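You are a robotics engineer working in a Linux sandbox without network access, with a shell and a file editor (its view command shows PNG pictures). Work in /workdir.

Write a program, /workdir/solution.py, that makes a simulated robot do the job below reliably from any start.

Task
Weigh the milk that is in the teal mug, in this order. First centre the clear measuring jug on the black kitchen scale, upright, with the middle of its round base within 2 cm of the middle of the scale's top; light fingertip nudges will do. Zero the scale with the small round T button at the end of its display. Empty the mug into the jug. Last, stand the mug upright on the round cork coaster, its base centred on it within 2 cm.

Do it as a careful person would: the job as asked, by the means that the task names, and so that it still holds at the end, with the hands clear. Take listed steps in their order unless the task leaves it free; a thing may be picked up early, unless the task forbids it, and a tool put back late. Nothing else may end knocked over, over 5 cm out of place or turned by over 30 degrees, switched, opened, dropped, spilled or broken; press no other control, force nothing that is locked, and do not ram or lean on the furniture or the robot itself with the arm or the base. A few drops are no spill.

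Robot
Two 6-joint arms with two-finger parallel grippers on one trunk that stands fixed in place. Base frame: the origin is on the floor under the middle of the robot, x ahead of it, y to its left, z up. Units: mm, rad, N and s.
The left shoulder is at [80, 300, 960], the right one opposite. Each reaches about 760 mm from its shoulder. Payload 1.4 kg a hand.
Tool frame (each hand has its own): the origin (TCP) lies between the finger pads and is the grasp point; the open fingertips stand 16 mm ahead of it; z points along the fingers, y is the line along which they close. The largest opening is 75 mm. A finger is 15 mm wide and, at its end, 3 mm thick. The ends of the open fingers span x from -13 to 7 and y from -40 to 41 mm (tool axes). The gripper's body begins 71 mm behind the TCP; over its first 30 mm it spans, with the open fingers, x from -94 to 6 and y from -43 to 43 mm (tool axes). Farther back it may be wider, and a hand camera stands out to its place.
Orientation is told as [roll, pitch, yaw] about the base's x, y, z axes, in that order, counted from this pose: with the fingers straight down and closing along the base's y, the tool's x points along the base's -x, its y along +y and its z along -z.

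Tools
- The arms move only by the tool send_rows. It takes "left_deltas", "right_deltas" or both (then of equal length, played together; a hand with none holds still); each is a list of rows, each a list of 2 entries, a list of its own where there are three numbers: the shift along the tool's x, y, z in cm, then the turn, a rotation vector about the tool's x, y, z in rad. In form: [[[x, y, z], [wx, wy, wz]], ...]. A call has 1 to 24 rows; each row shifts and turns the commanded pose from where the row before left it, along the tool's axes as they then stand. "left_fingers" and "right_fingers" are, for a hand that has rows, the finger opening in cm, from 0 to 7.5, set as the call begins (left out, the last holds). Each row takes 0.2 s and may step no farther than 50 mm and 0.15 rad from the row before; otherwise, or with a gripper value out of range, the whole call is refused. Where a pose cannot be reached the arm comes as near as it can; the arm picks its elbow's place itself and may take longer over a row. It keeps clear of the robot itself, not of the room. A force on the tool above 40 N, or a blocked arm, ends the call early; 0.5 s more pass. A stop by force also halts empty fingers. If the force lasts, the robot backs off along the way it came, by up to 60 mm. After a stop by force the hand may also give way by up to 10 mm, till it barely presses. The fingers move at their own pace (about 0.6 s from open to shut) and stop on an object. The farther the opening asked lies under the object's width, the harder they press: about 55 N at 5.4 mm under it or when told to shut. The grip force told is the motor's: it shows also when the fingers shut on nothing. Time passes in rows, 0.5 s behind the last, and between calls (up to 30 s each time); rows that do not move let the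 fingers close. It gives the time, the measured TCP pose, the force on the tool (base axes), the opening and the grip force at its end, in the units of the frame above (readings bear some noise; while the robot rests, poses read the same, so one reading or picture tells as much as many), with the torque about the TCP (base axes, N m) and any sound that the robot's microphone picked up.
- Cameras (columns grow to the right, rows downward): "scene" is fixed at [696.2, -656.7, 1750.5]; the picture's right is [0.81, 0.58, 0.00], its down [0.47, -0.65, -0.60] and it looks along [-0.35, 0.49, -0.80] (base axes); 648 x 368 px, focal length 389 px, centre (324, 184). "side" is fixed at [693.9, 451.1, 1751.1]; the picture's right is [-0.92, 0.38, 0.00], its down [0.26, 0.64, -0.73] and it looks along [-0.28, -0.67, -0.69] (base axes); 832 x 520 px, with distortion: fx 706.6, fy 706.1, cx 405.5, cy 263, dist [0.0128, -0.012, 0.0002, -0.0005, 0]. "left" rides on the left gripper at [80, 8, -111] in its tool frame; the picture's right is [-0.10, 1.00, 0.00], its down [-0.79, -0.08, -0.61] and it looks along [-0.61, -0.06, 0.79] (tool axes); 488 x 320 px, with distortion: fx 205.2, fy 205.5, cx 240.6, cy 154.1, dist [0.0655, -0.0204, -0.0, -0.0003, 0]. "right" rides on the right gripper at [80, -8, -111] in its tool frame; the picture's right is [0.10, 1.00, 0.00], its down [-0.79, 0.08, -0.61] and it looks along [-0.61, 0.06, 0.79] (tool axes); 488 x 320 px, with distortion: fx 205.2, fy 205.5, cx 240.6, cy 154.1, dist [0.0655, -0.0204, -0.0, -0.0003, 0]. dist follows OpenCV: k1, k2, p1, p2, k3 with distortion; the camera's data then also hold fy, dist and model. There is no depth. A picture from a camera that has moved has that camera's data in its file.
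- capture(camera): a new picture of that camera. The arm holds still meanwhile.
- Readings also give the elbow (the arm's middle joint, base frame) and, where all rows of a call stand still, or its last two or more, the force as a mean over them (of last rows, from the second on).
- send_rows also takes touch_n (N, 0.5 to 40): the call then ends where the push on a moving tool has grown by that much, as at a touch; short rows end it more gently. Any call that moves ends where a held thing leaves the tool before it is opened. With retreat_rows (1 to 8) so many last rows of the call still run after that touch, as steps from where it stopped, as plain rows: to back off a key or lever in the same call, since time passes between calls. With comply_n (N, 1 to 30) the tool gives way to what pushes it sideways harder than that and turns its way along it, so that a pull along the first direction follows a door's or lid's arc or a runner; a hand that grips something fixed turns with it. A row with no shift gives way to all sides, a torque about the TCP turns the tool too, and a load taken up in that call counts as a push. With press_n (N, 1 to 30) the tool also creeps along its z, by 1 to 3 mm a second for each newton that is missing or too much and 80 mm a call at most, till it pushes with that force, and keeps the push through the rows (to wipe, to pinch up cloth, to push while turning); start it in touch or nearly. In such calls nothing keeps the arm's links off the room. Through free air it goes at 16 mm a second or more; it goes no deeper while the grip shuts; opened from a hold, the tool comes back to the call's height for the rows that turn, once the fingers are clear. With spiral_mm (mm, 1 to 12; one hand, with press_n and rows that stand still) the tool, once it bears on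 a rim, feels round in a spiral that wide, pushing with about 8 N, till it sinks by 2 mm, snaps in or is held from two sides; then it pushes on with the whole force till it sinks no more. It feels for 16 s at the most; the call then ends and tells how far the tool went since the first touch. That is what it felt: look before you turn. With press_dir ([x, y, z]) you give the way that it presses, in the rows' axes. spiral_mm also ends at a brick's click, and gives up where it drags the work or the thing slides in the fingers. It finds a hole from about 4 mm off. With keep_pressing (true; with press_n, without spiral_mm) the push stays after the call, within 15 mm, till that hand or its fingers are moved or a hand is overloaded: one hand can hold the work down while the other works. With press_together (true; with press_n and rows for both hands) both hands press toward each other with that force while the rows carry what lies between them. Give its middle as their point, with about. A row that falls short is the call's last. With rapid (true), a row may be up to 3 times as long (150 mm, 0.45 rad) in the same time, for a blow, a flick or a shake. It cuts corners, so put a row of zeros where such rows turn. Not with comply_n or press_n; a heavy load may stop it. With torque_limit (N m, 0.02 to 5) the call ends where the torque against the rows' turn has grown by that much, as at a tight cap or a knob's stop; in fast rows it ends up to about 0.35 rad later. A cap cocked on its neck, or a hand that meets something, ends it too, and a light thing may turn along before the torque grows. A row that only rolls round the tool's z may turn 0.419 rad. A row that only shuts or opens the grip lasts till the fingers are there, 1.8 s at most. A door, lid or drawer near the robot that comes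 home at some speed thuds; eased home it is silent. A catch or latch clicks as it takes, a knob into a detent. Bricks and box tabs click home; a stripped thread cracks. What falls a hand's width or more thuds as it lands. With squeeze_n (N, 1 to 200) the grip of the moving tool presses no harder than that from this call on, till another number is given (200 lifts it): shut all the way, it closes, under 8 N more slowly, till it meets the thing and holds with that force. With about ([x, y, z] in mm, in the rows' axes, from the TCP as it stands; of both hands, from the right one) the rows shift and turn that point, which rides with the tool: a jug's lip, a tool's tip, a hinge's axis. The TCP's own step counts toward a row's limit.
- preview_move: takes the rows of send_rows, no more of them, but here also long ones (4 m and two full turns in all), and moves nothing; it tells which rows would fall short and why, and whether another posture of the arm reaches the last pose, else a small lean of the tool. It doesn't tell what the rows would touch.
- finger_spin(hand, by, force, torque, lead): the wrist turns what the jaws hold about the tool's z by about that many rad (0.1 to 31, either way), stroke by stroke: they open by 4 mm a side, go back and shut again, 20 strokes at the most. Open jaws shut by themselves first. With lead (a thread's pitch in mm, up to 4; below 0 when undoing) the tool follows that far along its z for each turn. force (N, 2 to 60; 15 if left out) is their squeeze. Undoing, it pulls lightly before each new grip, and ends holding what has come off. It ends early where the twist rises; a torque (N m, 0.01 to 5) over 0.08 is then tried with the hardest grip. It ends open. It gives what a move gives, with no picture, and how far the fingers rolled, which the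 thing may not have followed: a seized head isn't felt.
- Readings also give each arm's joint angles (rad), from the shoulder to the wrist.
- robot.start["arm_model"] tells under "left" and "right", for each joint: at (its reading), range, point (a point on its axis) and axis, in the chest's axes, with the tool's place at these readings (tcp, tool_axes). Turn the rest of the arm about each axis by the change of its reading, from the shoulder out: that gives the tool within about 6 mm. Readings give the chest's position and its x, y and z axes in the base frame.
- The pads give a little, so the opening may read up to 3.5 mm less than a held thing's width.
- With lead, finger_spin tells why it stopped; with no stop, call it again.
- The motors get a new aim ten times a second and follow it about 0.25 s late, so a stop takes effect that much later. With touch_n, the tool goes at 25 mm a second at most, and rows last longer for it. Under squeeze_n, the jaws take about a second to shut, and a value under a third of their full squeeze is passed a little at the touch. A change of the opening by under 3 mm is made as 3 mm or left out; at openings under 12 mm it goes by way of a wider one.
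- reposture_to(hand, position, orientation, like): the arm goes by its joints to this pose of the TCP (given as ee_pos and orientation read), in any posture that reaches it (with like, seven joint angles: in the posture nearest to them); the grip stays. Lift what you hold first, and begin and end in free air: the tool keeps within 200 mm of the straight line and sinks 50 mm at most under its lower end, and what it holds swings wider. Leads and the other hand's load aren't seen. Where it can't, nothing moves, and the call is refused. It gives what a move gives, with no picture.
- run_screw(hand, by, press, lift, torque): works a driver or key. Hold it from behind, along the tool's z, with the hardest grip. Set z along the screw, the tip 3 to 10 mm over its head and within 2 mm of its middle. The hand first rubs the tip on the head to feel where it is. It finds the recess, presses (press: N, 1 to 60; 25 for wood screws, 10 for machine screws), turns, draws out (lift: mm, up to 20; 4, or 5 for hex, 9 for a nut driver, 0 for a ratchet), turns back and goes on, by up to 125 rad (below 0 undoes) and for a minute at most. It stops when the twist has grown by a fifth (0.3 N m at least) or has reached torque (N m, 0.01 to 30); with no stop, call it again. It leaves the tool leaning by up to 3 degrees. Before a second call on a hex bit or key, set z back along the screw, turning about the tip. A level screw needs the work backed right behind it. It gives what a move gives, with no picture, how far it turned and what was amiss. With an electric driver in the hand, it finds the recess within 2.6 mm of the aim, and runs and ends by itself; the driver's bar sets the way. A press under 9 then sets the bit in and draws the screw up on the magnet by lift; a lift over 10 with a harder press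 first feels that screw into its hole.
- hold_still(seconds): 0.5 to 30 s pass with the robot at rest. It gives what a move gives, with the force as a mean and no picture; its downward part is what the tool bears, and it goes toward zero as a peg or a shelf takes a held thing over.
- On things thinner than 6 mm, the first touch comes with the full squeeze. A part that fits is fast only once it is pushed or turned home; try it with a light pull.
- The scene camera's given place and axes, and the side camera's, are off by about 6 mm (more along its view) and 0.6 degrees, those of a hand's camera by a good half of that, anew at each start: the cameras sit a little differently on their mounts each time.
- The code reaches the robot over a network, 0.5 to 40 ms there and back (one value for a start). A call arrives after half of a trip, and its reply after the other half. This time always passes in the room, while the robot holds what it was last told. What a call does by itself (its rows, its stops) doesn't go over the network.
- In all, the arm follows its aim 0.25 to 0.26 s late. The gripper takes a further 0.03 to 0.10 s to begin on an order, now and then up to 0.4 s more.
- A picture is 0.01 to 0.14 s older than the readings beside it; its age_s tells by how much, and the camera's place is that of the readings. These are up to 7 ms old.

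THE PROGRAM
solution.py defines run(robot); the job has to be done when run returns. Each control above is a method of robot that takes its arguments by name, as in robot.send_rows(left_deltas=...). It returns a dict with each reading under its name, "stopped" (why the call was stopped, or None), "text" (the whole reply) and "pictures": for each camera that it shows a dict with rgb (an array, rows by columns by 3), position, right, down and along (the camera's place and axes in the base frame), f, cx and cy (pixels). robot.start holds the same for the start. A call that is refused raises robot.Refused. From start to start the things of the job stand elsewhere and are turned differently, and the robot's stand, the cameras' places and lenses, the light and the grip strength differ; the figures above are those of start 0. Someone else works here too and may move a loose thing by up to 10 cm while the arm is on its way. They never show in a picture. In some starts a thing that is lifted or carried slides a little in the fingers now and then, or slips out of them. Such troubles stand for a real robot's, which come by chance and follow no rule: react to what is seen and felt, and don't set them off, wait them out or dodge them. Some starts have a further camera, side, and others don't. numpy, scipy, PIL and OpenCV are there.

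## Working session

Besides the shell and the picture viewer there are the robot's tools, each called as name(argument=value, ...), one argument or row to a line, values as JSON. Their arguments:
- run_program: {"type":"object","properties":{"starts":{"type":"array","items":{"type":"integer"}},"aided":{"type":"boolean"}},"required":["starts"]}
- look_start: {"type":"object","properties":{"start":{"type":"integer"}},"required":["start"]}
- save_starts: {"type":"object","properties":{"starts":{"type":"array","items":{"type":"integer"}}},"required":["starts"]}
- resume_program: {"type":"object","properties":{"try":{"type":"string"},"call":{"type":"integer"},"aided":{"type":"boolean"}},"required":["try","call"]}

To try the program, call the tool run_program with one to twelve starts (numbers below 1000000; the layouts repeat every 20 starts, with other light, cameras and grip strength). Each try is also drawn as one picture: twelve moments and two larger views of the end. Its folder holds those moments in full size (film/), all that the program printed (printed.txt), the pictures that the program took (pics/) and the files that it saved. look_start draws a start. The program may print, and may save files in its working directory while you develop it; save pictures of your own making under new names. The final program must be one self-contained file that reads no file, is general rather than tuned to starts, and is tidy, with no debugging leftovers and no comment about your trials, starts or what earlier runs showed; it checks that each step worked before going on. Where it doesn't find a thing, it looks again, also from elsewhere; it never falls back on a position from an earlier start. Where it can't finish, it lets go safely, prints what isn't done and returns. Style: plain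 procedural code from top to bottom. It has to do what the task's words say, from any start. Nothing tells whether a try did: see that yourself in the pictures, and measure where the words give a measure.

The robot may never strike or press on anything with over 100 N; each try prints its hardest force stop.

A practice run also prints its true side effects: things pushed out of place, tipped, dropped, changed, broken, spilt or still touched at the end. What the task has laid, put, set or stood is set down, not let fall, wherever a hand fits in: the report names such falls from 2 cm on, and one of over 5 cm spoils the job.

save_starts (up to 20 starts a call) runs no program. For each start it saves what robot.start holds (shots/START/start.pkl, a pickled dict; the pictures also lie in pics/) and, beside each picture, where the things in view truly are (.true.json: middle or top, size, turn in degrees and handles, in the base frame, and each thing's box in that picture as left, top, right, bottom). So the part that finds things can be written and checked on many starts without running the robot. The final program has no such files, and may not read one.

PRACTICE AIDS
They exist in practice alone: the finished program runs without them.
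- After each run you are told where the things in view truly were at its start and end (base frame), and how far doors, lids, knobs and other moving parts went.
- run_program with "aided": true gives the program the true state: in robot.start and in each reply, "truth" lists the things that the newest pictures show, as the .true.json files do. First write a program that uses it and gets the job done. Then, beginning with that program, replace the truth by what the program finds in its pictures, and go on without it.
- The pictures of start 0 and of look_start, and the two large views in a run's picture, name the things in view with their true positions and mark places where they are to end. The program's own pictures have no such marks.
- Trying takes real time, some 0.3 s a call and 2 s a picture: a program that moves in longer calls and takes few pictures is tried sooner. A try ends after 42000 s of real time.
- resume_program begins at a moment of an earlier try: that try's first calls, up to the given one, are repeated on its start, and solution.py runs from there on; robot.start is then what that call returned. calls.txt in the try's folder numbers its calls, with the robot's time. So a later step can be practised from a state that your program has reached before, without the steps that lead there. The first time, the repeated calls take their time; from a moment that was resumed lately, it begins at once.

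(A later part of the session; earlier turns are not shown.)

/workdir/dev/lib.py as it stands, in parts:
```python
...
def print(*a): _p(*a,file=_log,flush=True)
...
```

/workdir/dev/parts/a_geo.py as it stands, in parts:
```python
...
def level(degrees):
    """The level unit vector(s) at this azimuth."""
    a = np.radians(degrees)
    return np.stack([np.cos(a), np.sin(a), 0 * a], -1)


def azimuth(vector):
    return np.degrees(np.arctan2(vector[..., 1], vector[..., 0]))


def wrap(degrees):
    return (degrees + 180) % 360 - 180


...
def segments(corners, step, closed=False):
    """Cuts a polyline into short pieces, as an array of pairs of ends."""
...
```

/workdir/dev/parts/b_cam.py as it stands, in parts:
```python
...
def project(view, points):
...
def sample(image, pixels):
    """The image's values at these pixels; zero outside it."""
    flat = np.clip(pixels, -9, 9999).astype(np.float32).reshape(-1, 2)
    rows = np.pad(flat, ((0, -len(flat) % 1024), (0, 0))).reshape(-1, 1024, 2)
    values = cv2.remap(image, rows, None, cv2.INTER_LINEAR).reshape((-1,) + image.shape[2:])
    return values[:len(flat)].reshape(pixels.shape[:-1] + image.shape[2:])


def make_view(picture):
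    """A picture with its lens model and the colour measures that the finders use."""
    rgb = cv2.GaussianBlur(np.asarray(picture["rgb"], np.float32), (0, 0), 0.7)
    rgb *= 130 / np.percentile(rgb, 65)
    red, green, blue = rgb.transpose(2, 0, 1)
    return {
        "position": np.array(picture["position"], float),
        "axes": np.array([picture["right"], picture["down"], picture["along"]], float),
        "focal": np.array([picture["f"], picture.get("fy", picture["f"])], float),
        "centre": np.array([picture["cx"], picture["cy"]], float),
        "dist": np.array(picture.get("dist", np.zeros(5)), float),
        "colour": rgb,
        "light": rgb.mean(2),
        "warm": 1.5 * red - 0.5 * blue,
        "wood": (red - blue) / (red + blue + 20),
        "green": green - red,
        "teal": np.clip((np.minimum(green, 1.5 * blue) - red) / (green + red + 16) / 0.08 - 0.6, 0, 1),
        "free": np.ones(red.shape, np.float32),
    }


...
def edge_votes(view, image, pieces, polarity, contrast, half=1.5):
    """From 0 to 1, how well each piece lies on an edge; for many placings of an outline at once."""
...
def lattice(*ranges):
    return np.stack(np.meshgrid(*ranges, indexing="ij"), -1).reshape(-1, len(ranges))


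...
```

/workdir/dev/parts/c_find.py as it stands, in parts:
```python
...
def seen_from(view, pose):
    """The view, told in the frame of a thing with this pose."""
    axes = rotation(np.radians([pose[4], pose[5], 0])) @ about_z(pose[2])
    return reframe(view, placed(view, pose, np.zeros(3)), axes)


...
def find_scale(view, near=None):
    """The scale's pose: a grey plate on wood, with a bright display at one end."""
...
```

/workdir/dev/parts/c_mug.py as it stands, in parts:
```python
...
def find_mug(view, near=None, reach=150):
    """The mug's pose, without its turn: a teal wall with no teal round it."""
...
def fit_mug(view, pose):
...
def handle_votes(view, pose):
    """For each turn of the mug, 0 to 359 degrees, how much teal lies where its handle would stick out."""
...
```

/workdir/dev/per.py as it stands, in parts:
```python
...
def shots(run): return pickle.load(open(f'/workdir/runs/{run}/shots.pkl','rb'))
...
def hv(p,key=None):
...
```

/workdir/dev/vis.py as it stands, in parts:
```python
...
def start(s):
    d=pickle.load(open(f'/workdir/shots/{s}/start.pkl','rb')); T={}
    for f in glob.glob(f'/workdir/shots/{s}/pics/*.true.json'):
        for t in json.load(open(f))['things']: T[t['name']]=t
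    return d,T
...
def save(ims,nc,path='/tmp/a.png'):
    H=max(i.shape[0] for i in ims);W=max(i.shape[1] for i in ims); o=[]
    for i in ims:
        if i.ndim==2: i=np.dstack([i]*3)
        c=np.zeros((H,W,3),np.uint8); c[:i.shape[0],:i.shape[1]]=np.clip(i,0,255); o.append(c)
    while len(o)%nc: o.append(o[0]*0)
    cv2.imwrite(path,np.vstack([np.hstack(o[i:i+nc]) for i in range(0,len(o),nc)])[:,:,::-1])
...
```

View /tmp/a.png

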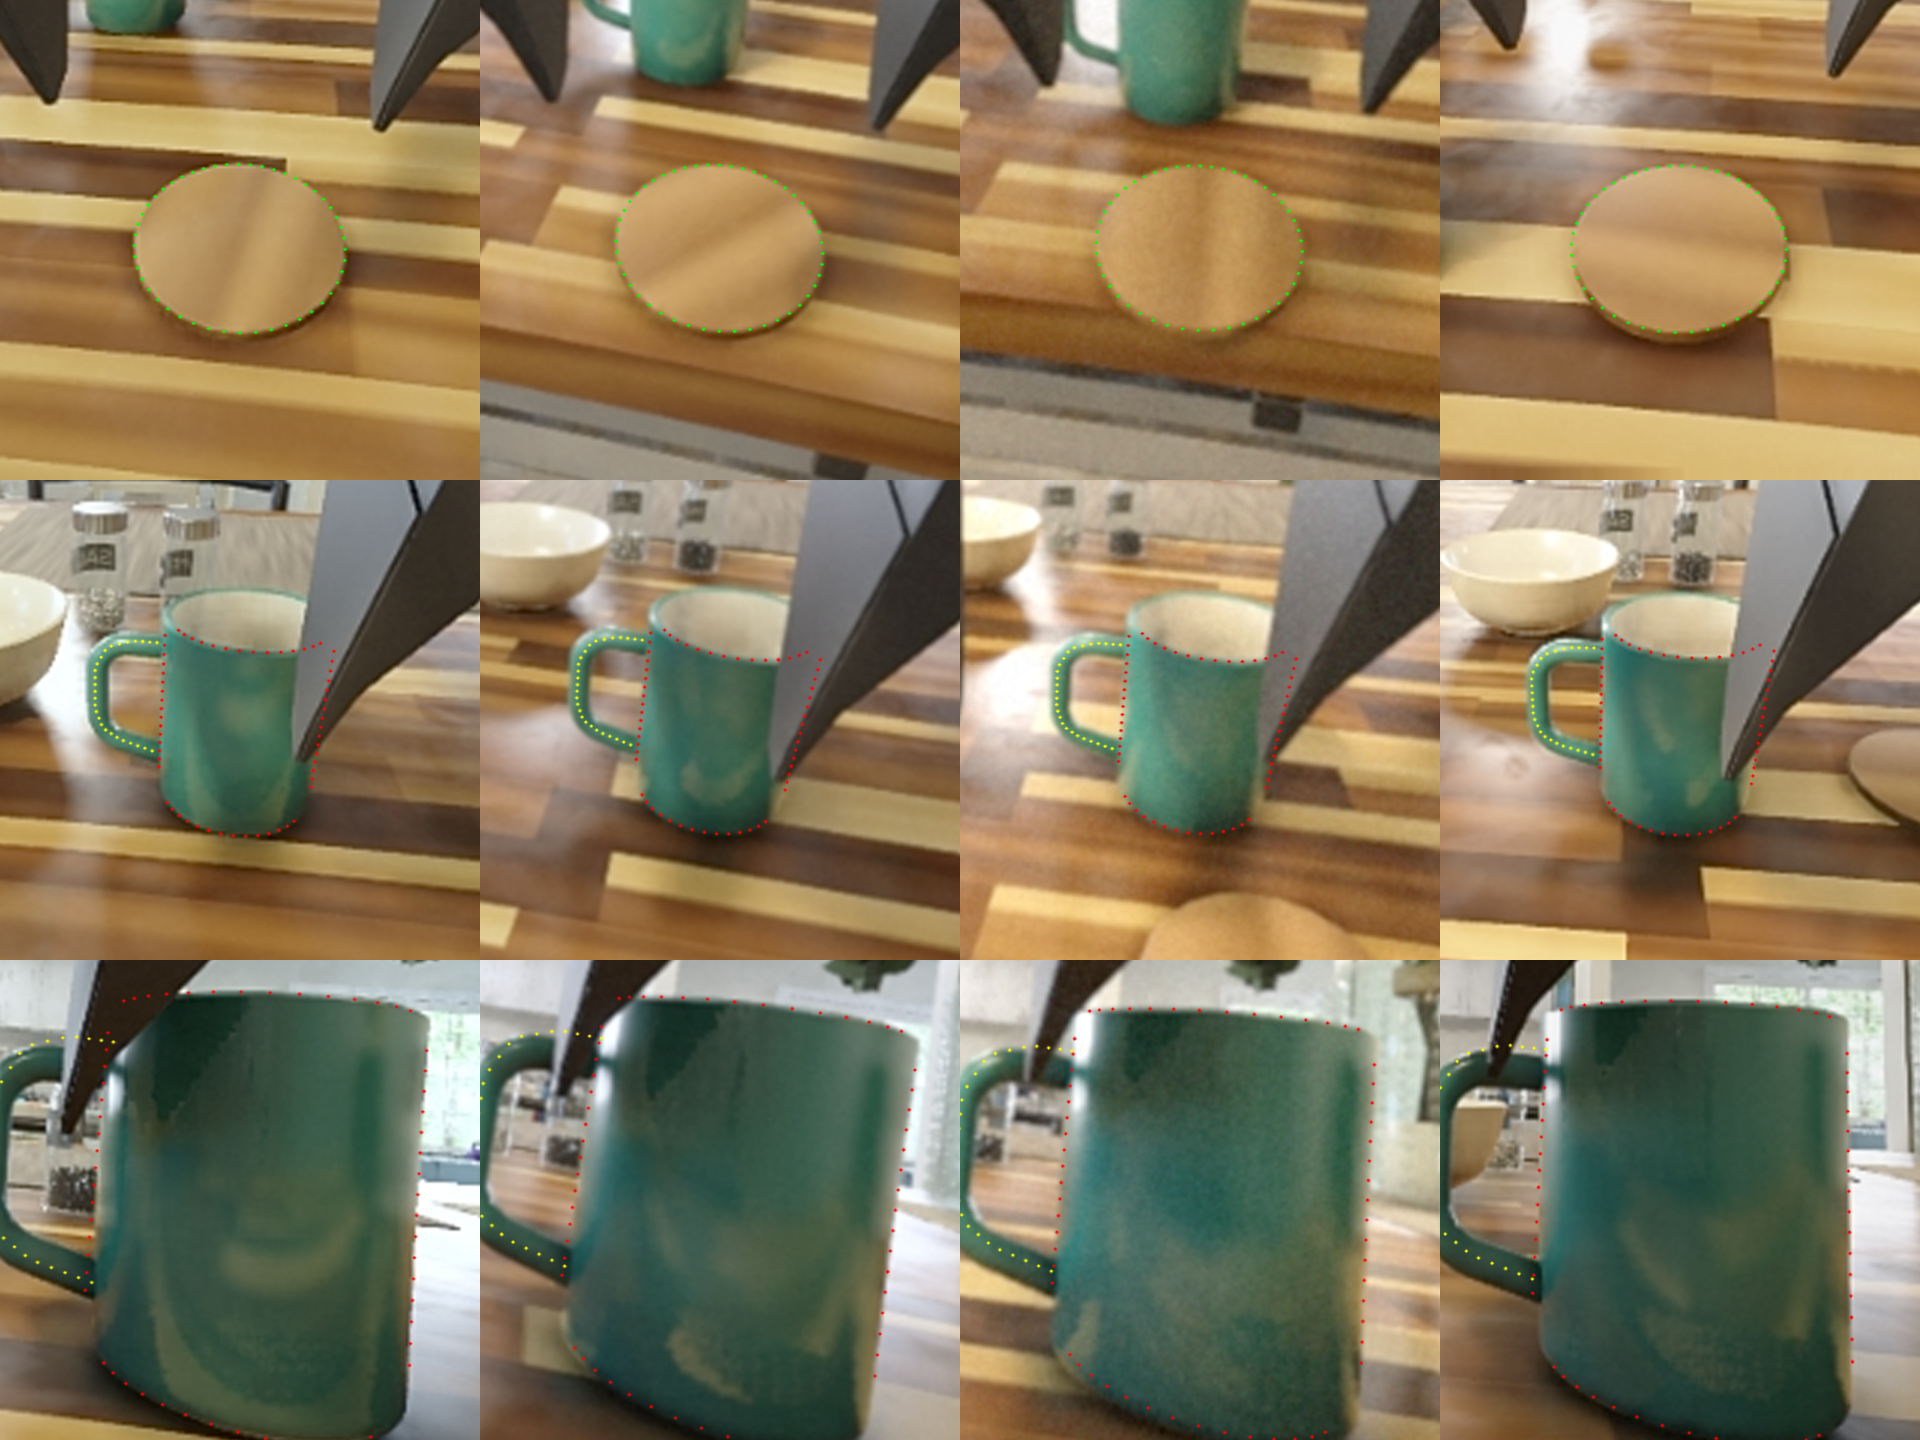

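```bash
cd /workdir/dev; cat > t18.py <<'E'
from per import *
def mt(T): return np.array(T['mug']['centre'][:2])-19.5*level(T['mug']['yaw'])[:2]
acc={}
Y,Z=np.meshgrid(np.arange(90,-50,-.2),np.arange(110,-15,-.2))
for s in (0,1,2,3,5,6,7,8,10,11,15,19):
    for p in shots(f'006_start{s}'):
        v=hv(p,s)
        if p['tag'] in('R4','R5'):
            x,a,b=find_mug(v,mt(p['truth'])); t=seen_from(v,x)
            acc.setdefault(p['tag'],[]).append(sample(v['colour'],project(t,np.stack([0*Y,Y,Z],-1))))
ims=[]
for k,a in acc.items():
    im=np.clip(255*(np.median(a,0)/255)**.7,0,255).astype(np.uint8)
    for y in range(-40,90,10):
        for z in range(-10,110,10): cv2.circle(im,(int((90-y)/.2),int((110-z)/.2)),3 if y==0 or z==0 else 1,(255,255,0),-1)
    for r,z in MUG_HANDLE: cv2.circle(im,(int((90-r)/.2),int((110-z)/.2)),3,(255,0,0),-1)
    ims.append(im)
save(ims,2)
E
python t18.py
```

```text
(no output)
```

View /tmp/a.png

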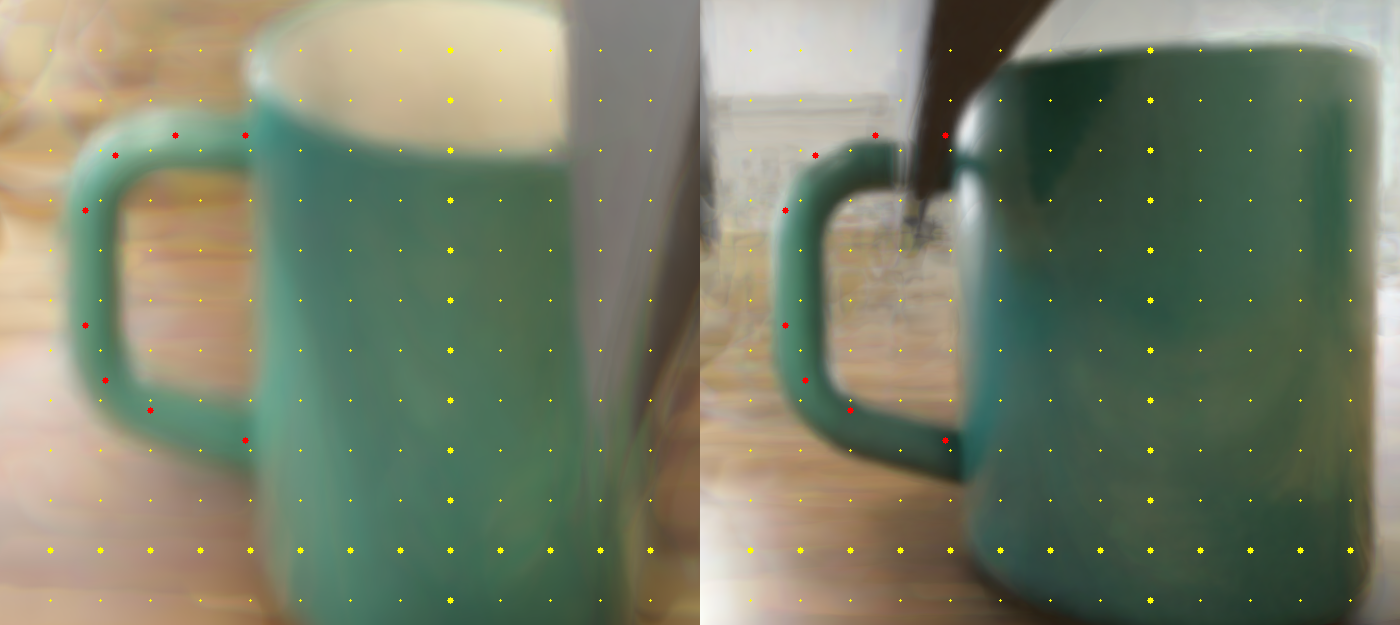

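```bash
cd /workdir/dev; sed -i 's/^MUG_HANDLE = .*/MUG_HANDLE = np.array([[41, 80], [55, 80], [65, 76], [70.5, 65], [70.5, 43], [67, 32], [59, 26], [41, 20.5]], float)/' parts/a_geo.py; cat > t19.py <<'E'
from per import *
import per
def mt(T): return np.array(T['mug']['centre'][:2])-19.5*level(T['mug']['yaw'])[:2]
V=[]
for s in (0,1,3,5,6,7,10,11,15,19):
    for p in shots(f'006_start{s}'):
        v=hv(p,s)
        if p['tag'] in('R4','R5'): c=mt(p['truth']); V.append((v,find_mug(v,c)[0],c))
for E,F,Ri in ((0,7,3.5),(1,7,3.5),(0,4,3.5),(1,4,3.5),(1,4,2),(1,2,2),(.5,4,1),(1.5,4,2),(1,6,1),(1.5,6,1)):
    per.EDGE,per.FOOT,per.RIM=E,F,Ri; o=[]
    for v,x,c in V:
        x,a,b=fit_mug(v,x); h=handle_votes(v,x); o.append(np.r_[x[:2]-c,x[3:],100*a,h.argmax(),100*h.max()])
    o=np.array(o); print((E,F,Ri),o[0::2].mean(0),o[1::2].mean(0),(o[0::2]-o[1::2]).std(0)[:5])
E
python t19.py
```

```text
(0, 7, 3.5) [10.  -1.8 -0.8 -0.3  2.  60.7 88.6 54.3] [ 1.   1.1  3.9  1.8 -0.2 56.  91.5 49.8] [6.5 3.9 3.3 1.2 1.4]
(1, 7, 3.5) [ 4.  -0.7 -1.  -0.5  1.  61.  87.1 56.7] [-2.3  2.   2.9  1.2 -1.2 62.2 87.4 50.2] [5.7 3.6 3.7 1.2 0.7]
(0, 4, 3.5) [10.3 -1.5 -3.  -0.5  1.2 60.3 89.6 55.3] [ 1.5  0.8  3.3  1.3 -1.  60.3 94.5 49. ] [6.4 3.9 3.3 1.  1. ]
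(1, 4, 3.5) [ 3.7 -0.4 -3.3 -0.7 -0.  60.8 88.5 56.2] [-1.9  1.7  2.4  0.9 -2.1 64.5 90.9 49.8] [6.1 3.6 3.9 1.1 0.9]
(1, 4, 2) [ 2.6 -0.8 -1.6 -0.5  0.1 59.2 89.7 56. ] [-1.9  1.7  2.4  0.9 -2.1 64.5 90.9 49.8] [6.4 3.6 3.9 1.1 0.9]
(1, 2, 2) [ 3.5 -0.6 -3.1 -0.6 -0.4 59.5 90.7 56.6] [-1.9  1.6  2.1  0.6 -2.8 66.  95.  49. ] [7.1 3.8 4.1 1.  1.1]
(0.5, 4, 1) [ 5.1 -1.4 -0.6 -0.3  0.7 60.  90.7 56.7] [-0.3  1.3  2.8  1.  -1.6 62.2 92.7 49.6] [5.8 3.7 3.6 1.1 0.9]
(1.5, 4, 2) [-1.  -0.2 -1.6 -0.6 -0.6 59.7 89.3 55.1] [-3.9  2.2  2.   0.6 -2.9 63.7 90.3 49. ] [6.3 3.6 4.  1.1 1.1]
(1, 6, 1) [ 1.8 -1.   1.  -0.3  0.8 60.  89.2 56. ] [-2.2  1.9  2.7  1.1 -1.5 61.8 89.2 49.8] [6.2 3.5 3.6 1.2 0.7]
(1.5, 6, 1) [-1.5 -0.5  1.  -0.4  0.2 59.8 88.8 54. ] [-3.9  2.3  2.3  0.9 -2.1 63.7 87.2 49.4] [5.6 3.5 3.9 1.3 0.8]
```

```bash
cd /workdir/dev; sed -i 's/^EDGE,FOOT,RIM=.*/EDGE,FOOT,RIM=0.8,5,1.5/' parts/c_mug.py; cat > t20.py <<'E'
from per import *
ims=[]
for s in (0,5,6,19):
    sh=shots(f'006_start{s}'); d,T=start(s); c=np.array(T['kitchen scale']['centre'])
    for p in (sh[0],d['pictures']['side'],d['pictures']['scene']):
        v=hv(p,s); m=project(v,c+[38,-20,70]); k=v['focal'][0]/np.linalg.norm(v['position']-c)
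        r,g,b=v['colour'].transpose(2,0,1)
        for im in (b*1.6,(b-0.3*r+20)*2.2):
            n=int(260*k); im=cv2.resize(cv2.getRectSubPix(im,(n,n),tuple(m)),(320,320),interpolation=cv2.INTER_CUBIC)
            ims.append(im[::-1,::-1] if p is sh[0] else im)
save(ims,6)
E
python t20.py
```

```text
(no output)
```

View /tmp/a.png

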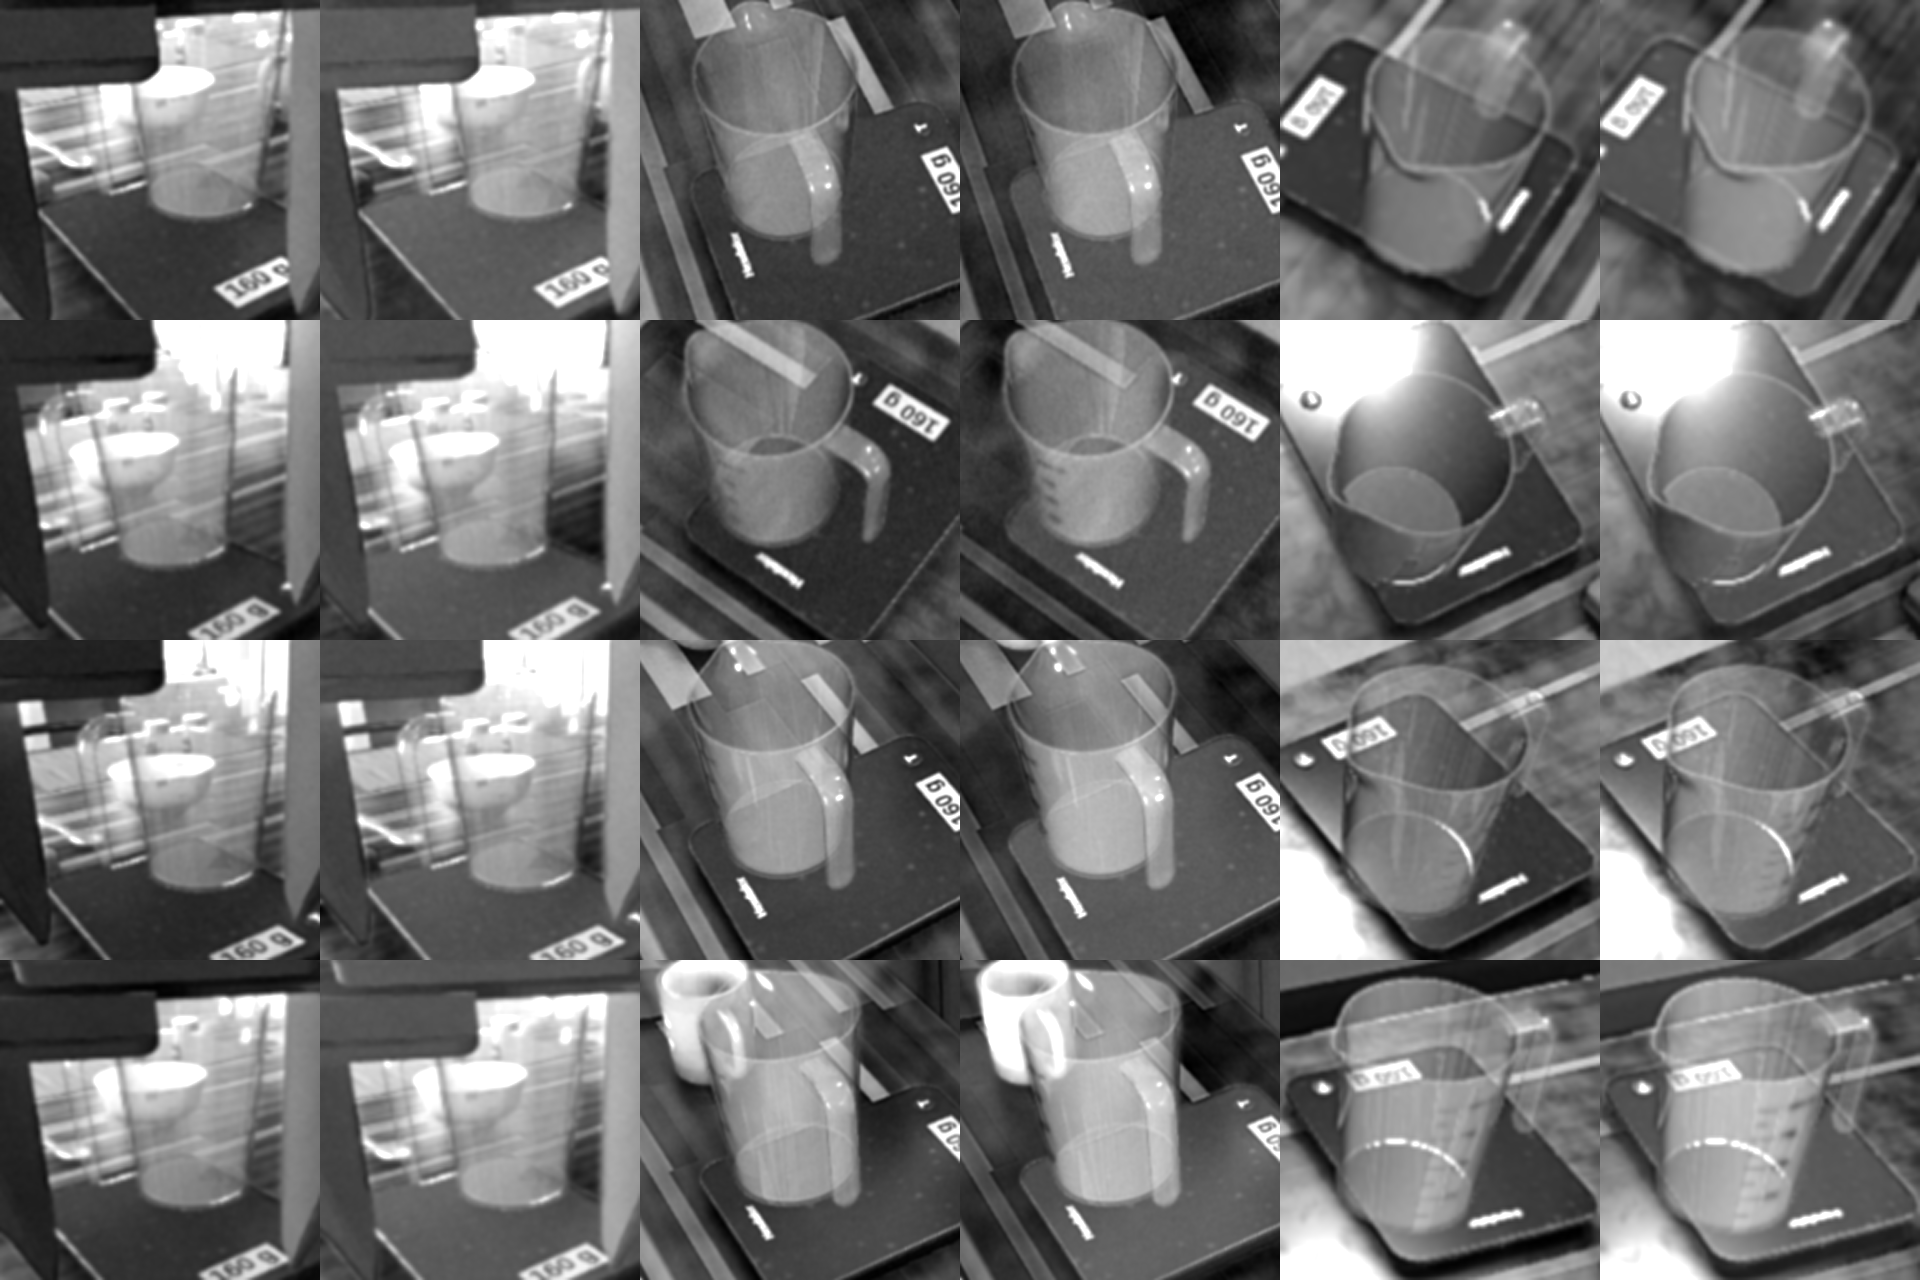

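```bash
cd /workdir/dev; python - <<'E'
s=open('parts/b_cam.py').read()
s=s.replace('''        "green": green - red,
''','''        "green": green - red,
        "haze": blue - 0.25 * red,
''')
open('parts/b_cam.py','w').write(s)
E
cat > parts/c_jug.py <<'E'

def band_edges(pieces, camera, half_width):
    """Both edges of a strip along these pieces, as the camera sees it, with the strip on their left."""
    sight = pieces.mean(-2) - camera
    side = np.cross(sight, pieces[..., 1, :] - pieces[..., 0, :])
    side /= np.linalg.norm(side, axis=-1, keepdims=True)
    shift = (side * half_width(side)[..., None])[..., None, :]
    return np.concatenate([pieces + shift, (pieces - shift)[..., ::-1, :]], -3)


def jug_outline(camera):
    """The edges of the jug's foot, sides and rim, with the hazy plastic on their left."""
    facing, distance = azimuth(camera), np.hypot(*camera[:2])
    flare = (JUG_RIM_R - JUG_BASE_R) / JUG_H
    half = np.degrees(np.arccos(np.clip((JUG_BASE_R + flare * camera[2]) / distance, 0, 0.9)))
    left, right = ([JUG_BASE_R * level(a), JUG_RIM_R * level(a) + UP * JUG_H] for a in (facing - half, facing + half))
    foot = arc(UP * JF, JUG_BASE_R - JE, 26, facing - half, facing + half)
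    rim = band_edges(arc(UP * (JUG_H - 1), JUG_RIM_R - 1, 20), camera, lambda side: np.full(side.shape[:-1], 0.0025 * np.linalg.norm(camera)))
    return np.vstack([foot, segments(left[::-1], 12), segments(right, 12), rim])
JF,JE=1.5,0.5


def jug_votes(views, spots):
    """How well a jug at each of these spots on the scale fits the views, told in the scale's frame."""
    votes = 0
    for view in views:
        pieces = jug_outline(view["position"] - spots.mean(0))
        votes = votes + edge_votes(view, view["haze"], spots[:, None, None] + pieces, -1, 12, 1.3).mean(1)
    return votes / len(views)


def jug_handle_votes(views, spot):
    """For each turn of the jug, 0 to 359 degrees, how well its handle fits the views."""
    line = segments(JUG_HANDLE, 7)
    outward = level(np.arange(360.0))[:, None]
    pieces = spot + line[..., :1] * outward[:, None] + line[..., 1:] * UP
    votes = 0
    for view in views:
        edges = band_edges(pieces, view["position"], lambda side: np.hypot(4.7, 8.5 * (side * np.cross(UP, outward)).sum(-1)))
        both = edge_votes(view, view["haze"], edges, -1, 8, 1.3).reshape(360, 2, -1)
        votes = votes + np.sqrt(both[:, 0] * both[:, 1]).mean(1)
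    return votes / len(views)
JUG_HANDLE = np.array([[62, 132], [82, 133], [94, 127], [99, 113], [99, 33]], float)


def find_jug(views):
    """The middle of the jug's base in the scale's frame, and how clearly it stands out."""
    spots = lattice(np.arange(-100.0, 101, 2.5), np.arange(-80.0, 81, 2.5), [SCALE_TOP])
    votes = jug_votes(views, spots)
    best = spots[np.argmax(votes)]
    rival = votes[np.linalg.norm(spots - best, axis=1) > 15].max()
    spots = best + lattice(np.arange(-6.0, 6.1, 0.75), np.arange(-6.0, 6.1, 0.75), [0.0])
    votes = jug_votes(views, spots)
    return spots[np.argmax(votes)], votes.max(), rival

E
cat > t21.py <<'E'
from per import *
for s in range(40):
    d,T=start(s); o=[]; c=np.array(T['kitchen scale']['centre'])
    P=[d['pictures'][k] for k in('scene','side')]
    if s in (0,1,2,3,5,6,7,8,10,11,15,19): P.append(shots(f'006_start{s}')[0])
    for p in P:
        v=hv(p,s); x,a,b=find_scale(v,c if 'cam' in p else None)
        if a<.45 or b<.5 or abs(wrap(x[2]))>10 or np.linalg.norm(x[:2]-c[:2])>45: o.append(f'noscale {x[:2]-c[:2]} {x[2]:.0f} {a:.2f} {b:.2f}|'); continue
        w=[seen_from(v,x)]; j,a,b=find_jug(w); h=jug_handle_votes(w,j); k=h.argmax(); r=h[abs(wrap(np.arange(360)-k))>12].max()
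        o.append(f'{j[:2]} {a:.2f}/{b:.2f} h{k} {h.max():.2f}/{r:.2f} |')
    print(s,*o)
E
python t21.py
```

```text
0 [ 36.8 -50. ] 0.39/0.32 h89 0.53/0.30 | [ 32.5 -48.2] 0.34/0.26 h87 0.58/0.20 | [ 42.2 -46.5] 0.25/0.15 h109 0.29/0.18 |
1 [ 35.8 -36.5] 0.40/0.33 h272 0.35/0.34 | [ 34.2 -46. ] 0.41/0.26 h86 0.49/0.31 | [ 41.5 -44.8] 0.25/0.15 h109 0.25/0.16 |
2 [ 33.5 -40.8] 0.34/0.31 h91 0.48/0.26 | noscale [ 2.8 -5.7] 3 0.35 0.97| [ 40.  -46.8] 0.24/0.14 h108 0.23/0.11 |
3 noscale [225.5 -80. ] 93 0.24 0.35| [ 35. -45.] 0.44/0.26 h87 0.41/0.23 | [ 41.8 -42.5] 0.26/0.17 h113 0.35/0.25 |
4 [ 37.5 -40.8] 0.35/0.26 h90 0.36/0.26 | [ 37.5 -48.2] 0.35/0.24 h91 0.48/0.27 |
5 noscale [-70.   -5.7] 2 0.27 0.35| [ 39.2 -42.5] 0.41/0.27 h89 0.47/0.23 | noscale [-7.2 24.2] 7 0.44 0.23|
6 [ 37.5 -41.5] 0.35/0.25 h91 0.33/0.23 | [ 33.2 -46.8] 0.36/0.26 h87 0.55/0.25 | [ 41.8 -42.5] 0.28/0.23 h116 0.42/0.32 |
7 [ 41.8 -42.5] 0.41/0.28 h92 0.35/0.28 | [ 65.  -42.5] 0.38/0.31 h183 0.25/0.24 | [ 41.8 -42.5] 0.26/0.16 h162 0.27/0.25 |
8 [ 35.  -44.2] 0.44/0.28 h86 0.51/0.25 | [ 62.5 -40.8] 0.31/0.28 h110 0.34/0.27 | [ 42.5 -45. ] 0.23/0.14 h110 0.26/0.12 |
9 [ 40.8 -38.2] 0.40/0.28 h93 0.42/0.25 | noscale [-4.   8.9] 2 0.38 1.00|
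10 [ 38.2 -41.5] 0.37/0.28 h92 0.34/0.23 | [ 37.5 -51.8] 0.35/0.22 h90 0.60/0.22 | noscale [-10.8  25.3] 5 0.39 0.30|
11 noscale [233.7 -98.7] 118 0.19 0.30| [ 36.8 -50. ] 0.36/0.21 h89 0.60/0.21 | [ 41.  -44.2] 0.25/0.15 h111 0.25/0.18 |
12 [ 34.2 -41.8] 0.34/0.27 h84 0.24/0.21 | noscale [ 293.8 -192.3] -54 0.17 0.40|
13 [ 40.  -43.2] 0.40/0.29 h88 0.32/0.25 | [ 35.  -48.5] 0.31/0.21 h89 0.58/0.25 |
14 [ 36.  -38.2] 0.38/0.29 h93 0.47/0.31 | noscale [-9.3 -7.7] 2 0.35 1.00|
15 noscale [ 1.8 18.1] -180 0.62 0.62| [ 52.8 -36.5] 0.44/0.38 h203 0.37/0.32 | [ 41.5 -48.2] 0.26/0.18 h106 0.29/0.22 |
16 [ 37.5 -35.8] 0.37/0.28 h92 0.40/0.22 | [ 64.  -41.8] 0.30/0.28 h107 0.28/0.25 |
17 [ 35.8 -41. ] 0.37/0.28 h97 0.27/0.24 | [ 36.5 -46. ] 0.40/0.27 h88 0.50/0.21 |
18 [ 38.2 -41.8] 0.39/0.28 h90 0.36/0.26 | [ 37.5 -46.8] 0.39/0.25 h89 0.53/0.26 |
19 [ 39.2 -43.2] 0.44/0.29 h92 0.49/0.18 | noscale [0.7 6.9] 2 0.32 1.00| [ 40.8 -49. ] 0.27/0.15 h110 0.32/0.25 |
20 [ 48.  -38.2] 0.38/0.36 h100 0.33/0.29 | [ 35.8 -50. ] 0.34/0.20 h88 0.53/0.26 |
21 [ 59.5 -41. ] 0.41/0.35 h207 0.32/0.31 | [ 38.2 -48.2] 0.41/0.25 h91 0.41/0.37 |
22 [ 37.5 -37.5] 0.41/0.31 h94 0.54/0.52 | [ 37.5 -47.5] 0.37/0.26 h87 0.61/0.37 |
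23 [ 35.8 -46.8] 0.43/0.26 h88 0.61/0.46 | noscale [2.5 1.5] -181 0.31 0.65|
24 [ 35.  -41.8] 0.43/0.32 h93 0.43/0.29 | noscale [ 5.  -0.5] 2 0.32 0.95|
25 [ 35.8 -45. ] 0.42/0.30 h184 0.52/0.46 | [ 36. -45.] 0.42/0.26 h87 0.44/0.20 |
26 [ 42.5 -35.8] 0.37/0.31 h287 0.37/0.34 | [ 64.2 -44.2] 0.34/0.30 h165 0.26/0.24 |
27 [ 35.8 -46.8] 0.39/0.28 h90 0.66/0.35 | noscale [-234.6 -308.5] 97 0.12 0.42|
28 [ 38.2 -42.5] 0.38/0.26 h91 0.35/0.27 | [ 36.  -48.2] 0.39/0.24 h88 0.56/0.23 |
29 [ 40.8 -44. ] 0.41/0.27 h90 0.35/0.24 | [ 35.8 -46. ] 0.42/0.27 h87 0.54/0.33 |
30 [ 65.8 -41. ] 0.30/0.27 h109 0.32/0.30 | [ 35.  -46.8] 0.39/0.25 h88 0.50/0.18 |
31 noscale [ 9.  -1.8] 178 0.54 0.72| [ 36.8 -48.5] 0.36/0.23 h89 0.48/0.25 |
32 [ 36.8 -40.8] 0.38/0.26 h91 0.38/0.24 | noscale [5.6 9.7] 2 0.43 0.95|
33 [ 34.2 -42.5] 0.38/0.29 h89 0.39/0.26 | [ 34.2 -48.2] 0.35/0.23 h88 0.59/0.17 |
34 [ 42.5 -45. ] 0.37/0.29 h92 0.48/0.41 | noscale [ 2.6 -1.9] 3 0.44 0.80|
35 [ 40.8 -44. ] 0.41/0.28 h91 0.42/0.27 | [ 36.  -47.5] 0.38/0.24 h87 0.52/0.21 |
36 [ 41.8 -44.2] 0.42/0.28 h92 0.37/0.26 | [ 37.5 -47.5] 0.37/0.24 h89 0.63/0.32 |
37 [ 36.5 -41.5] 0.46/0.32 h92 0.56/0.27 | [ 32.5 -46.8] 0.40/0.25 h86 0.53/0.25 |
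38 [ 32.5 -40.8] 0.34/0.27 h92 0.33/0.24 | noscale [ 1.4 -2.6] 2 0.30 1.00|
39 [ 33.2 -38.2] 0.38/0.27 h92 0.38/0.25 | noscale [-5.3  0.1] 2 0.37 1.00|
```

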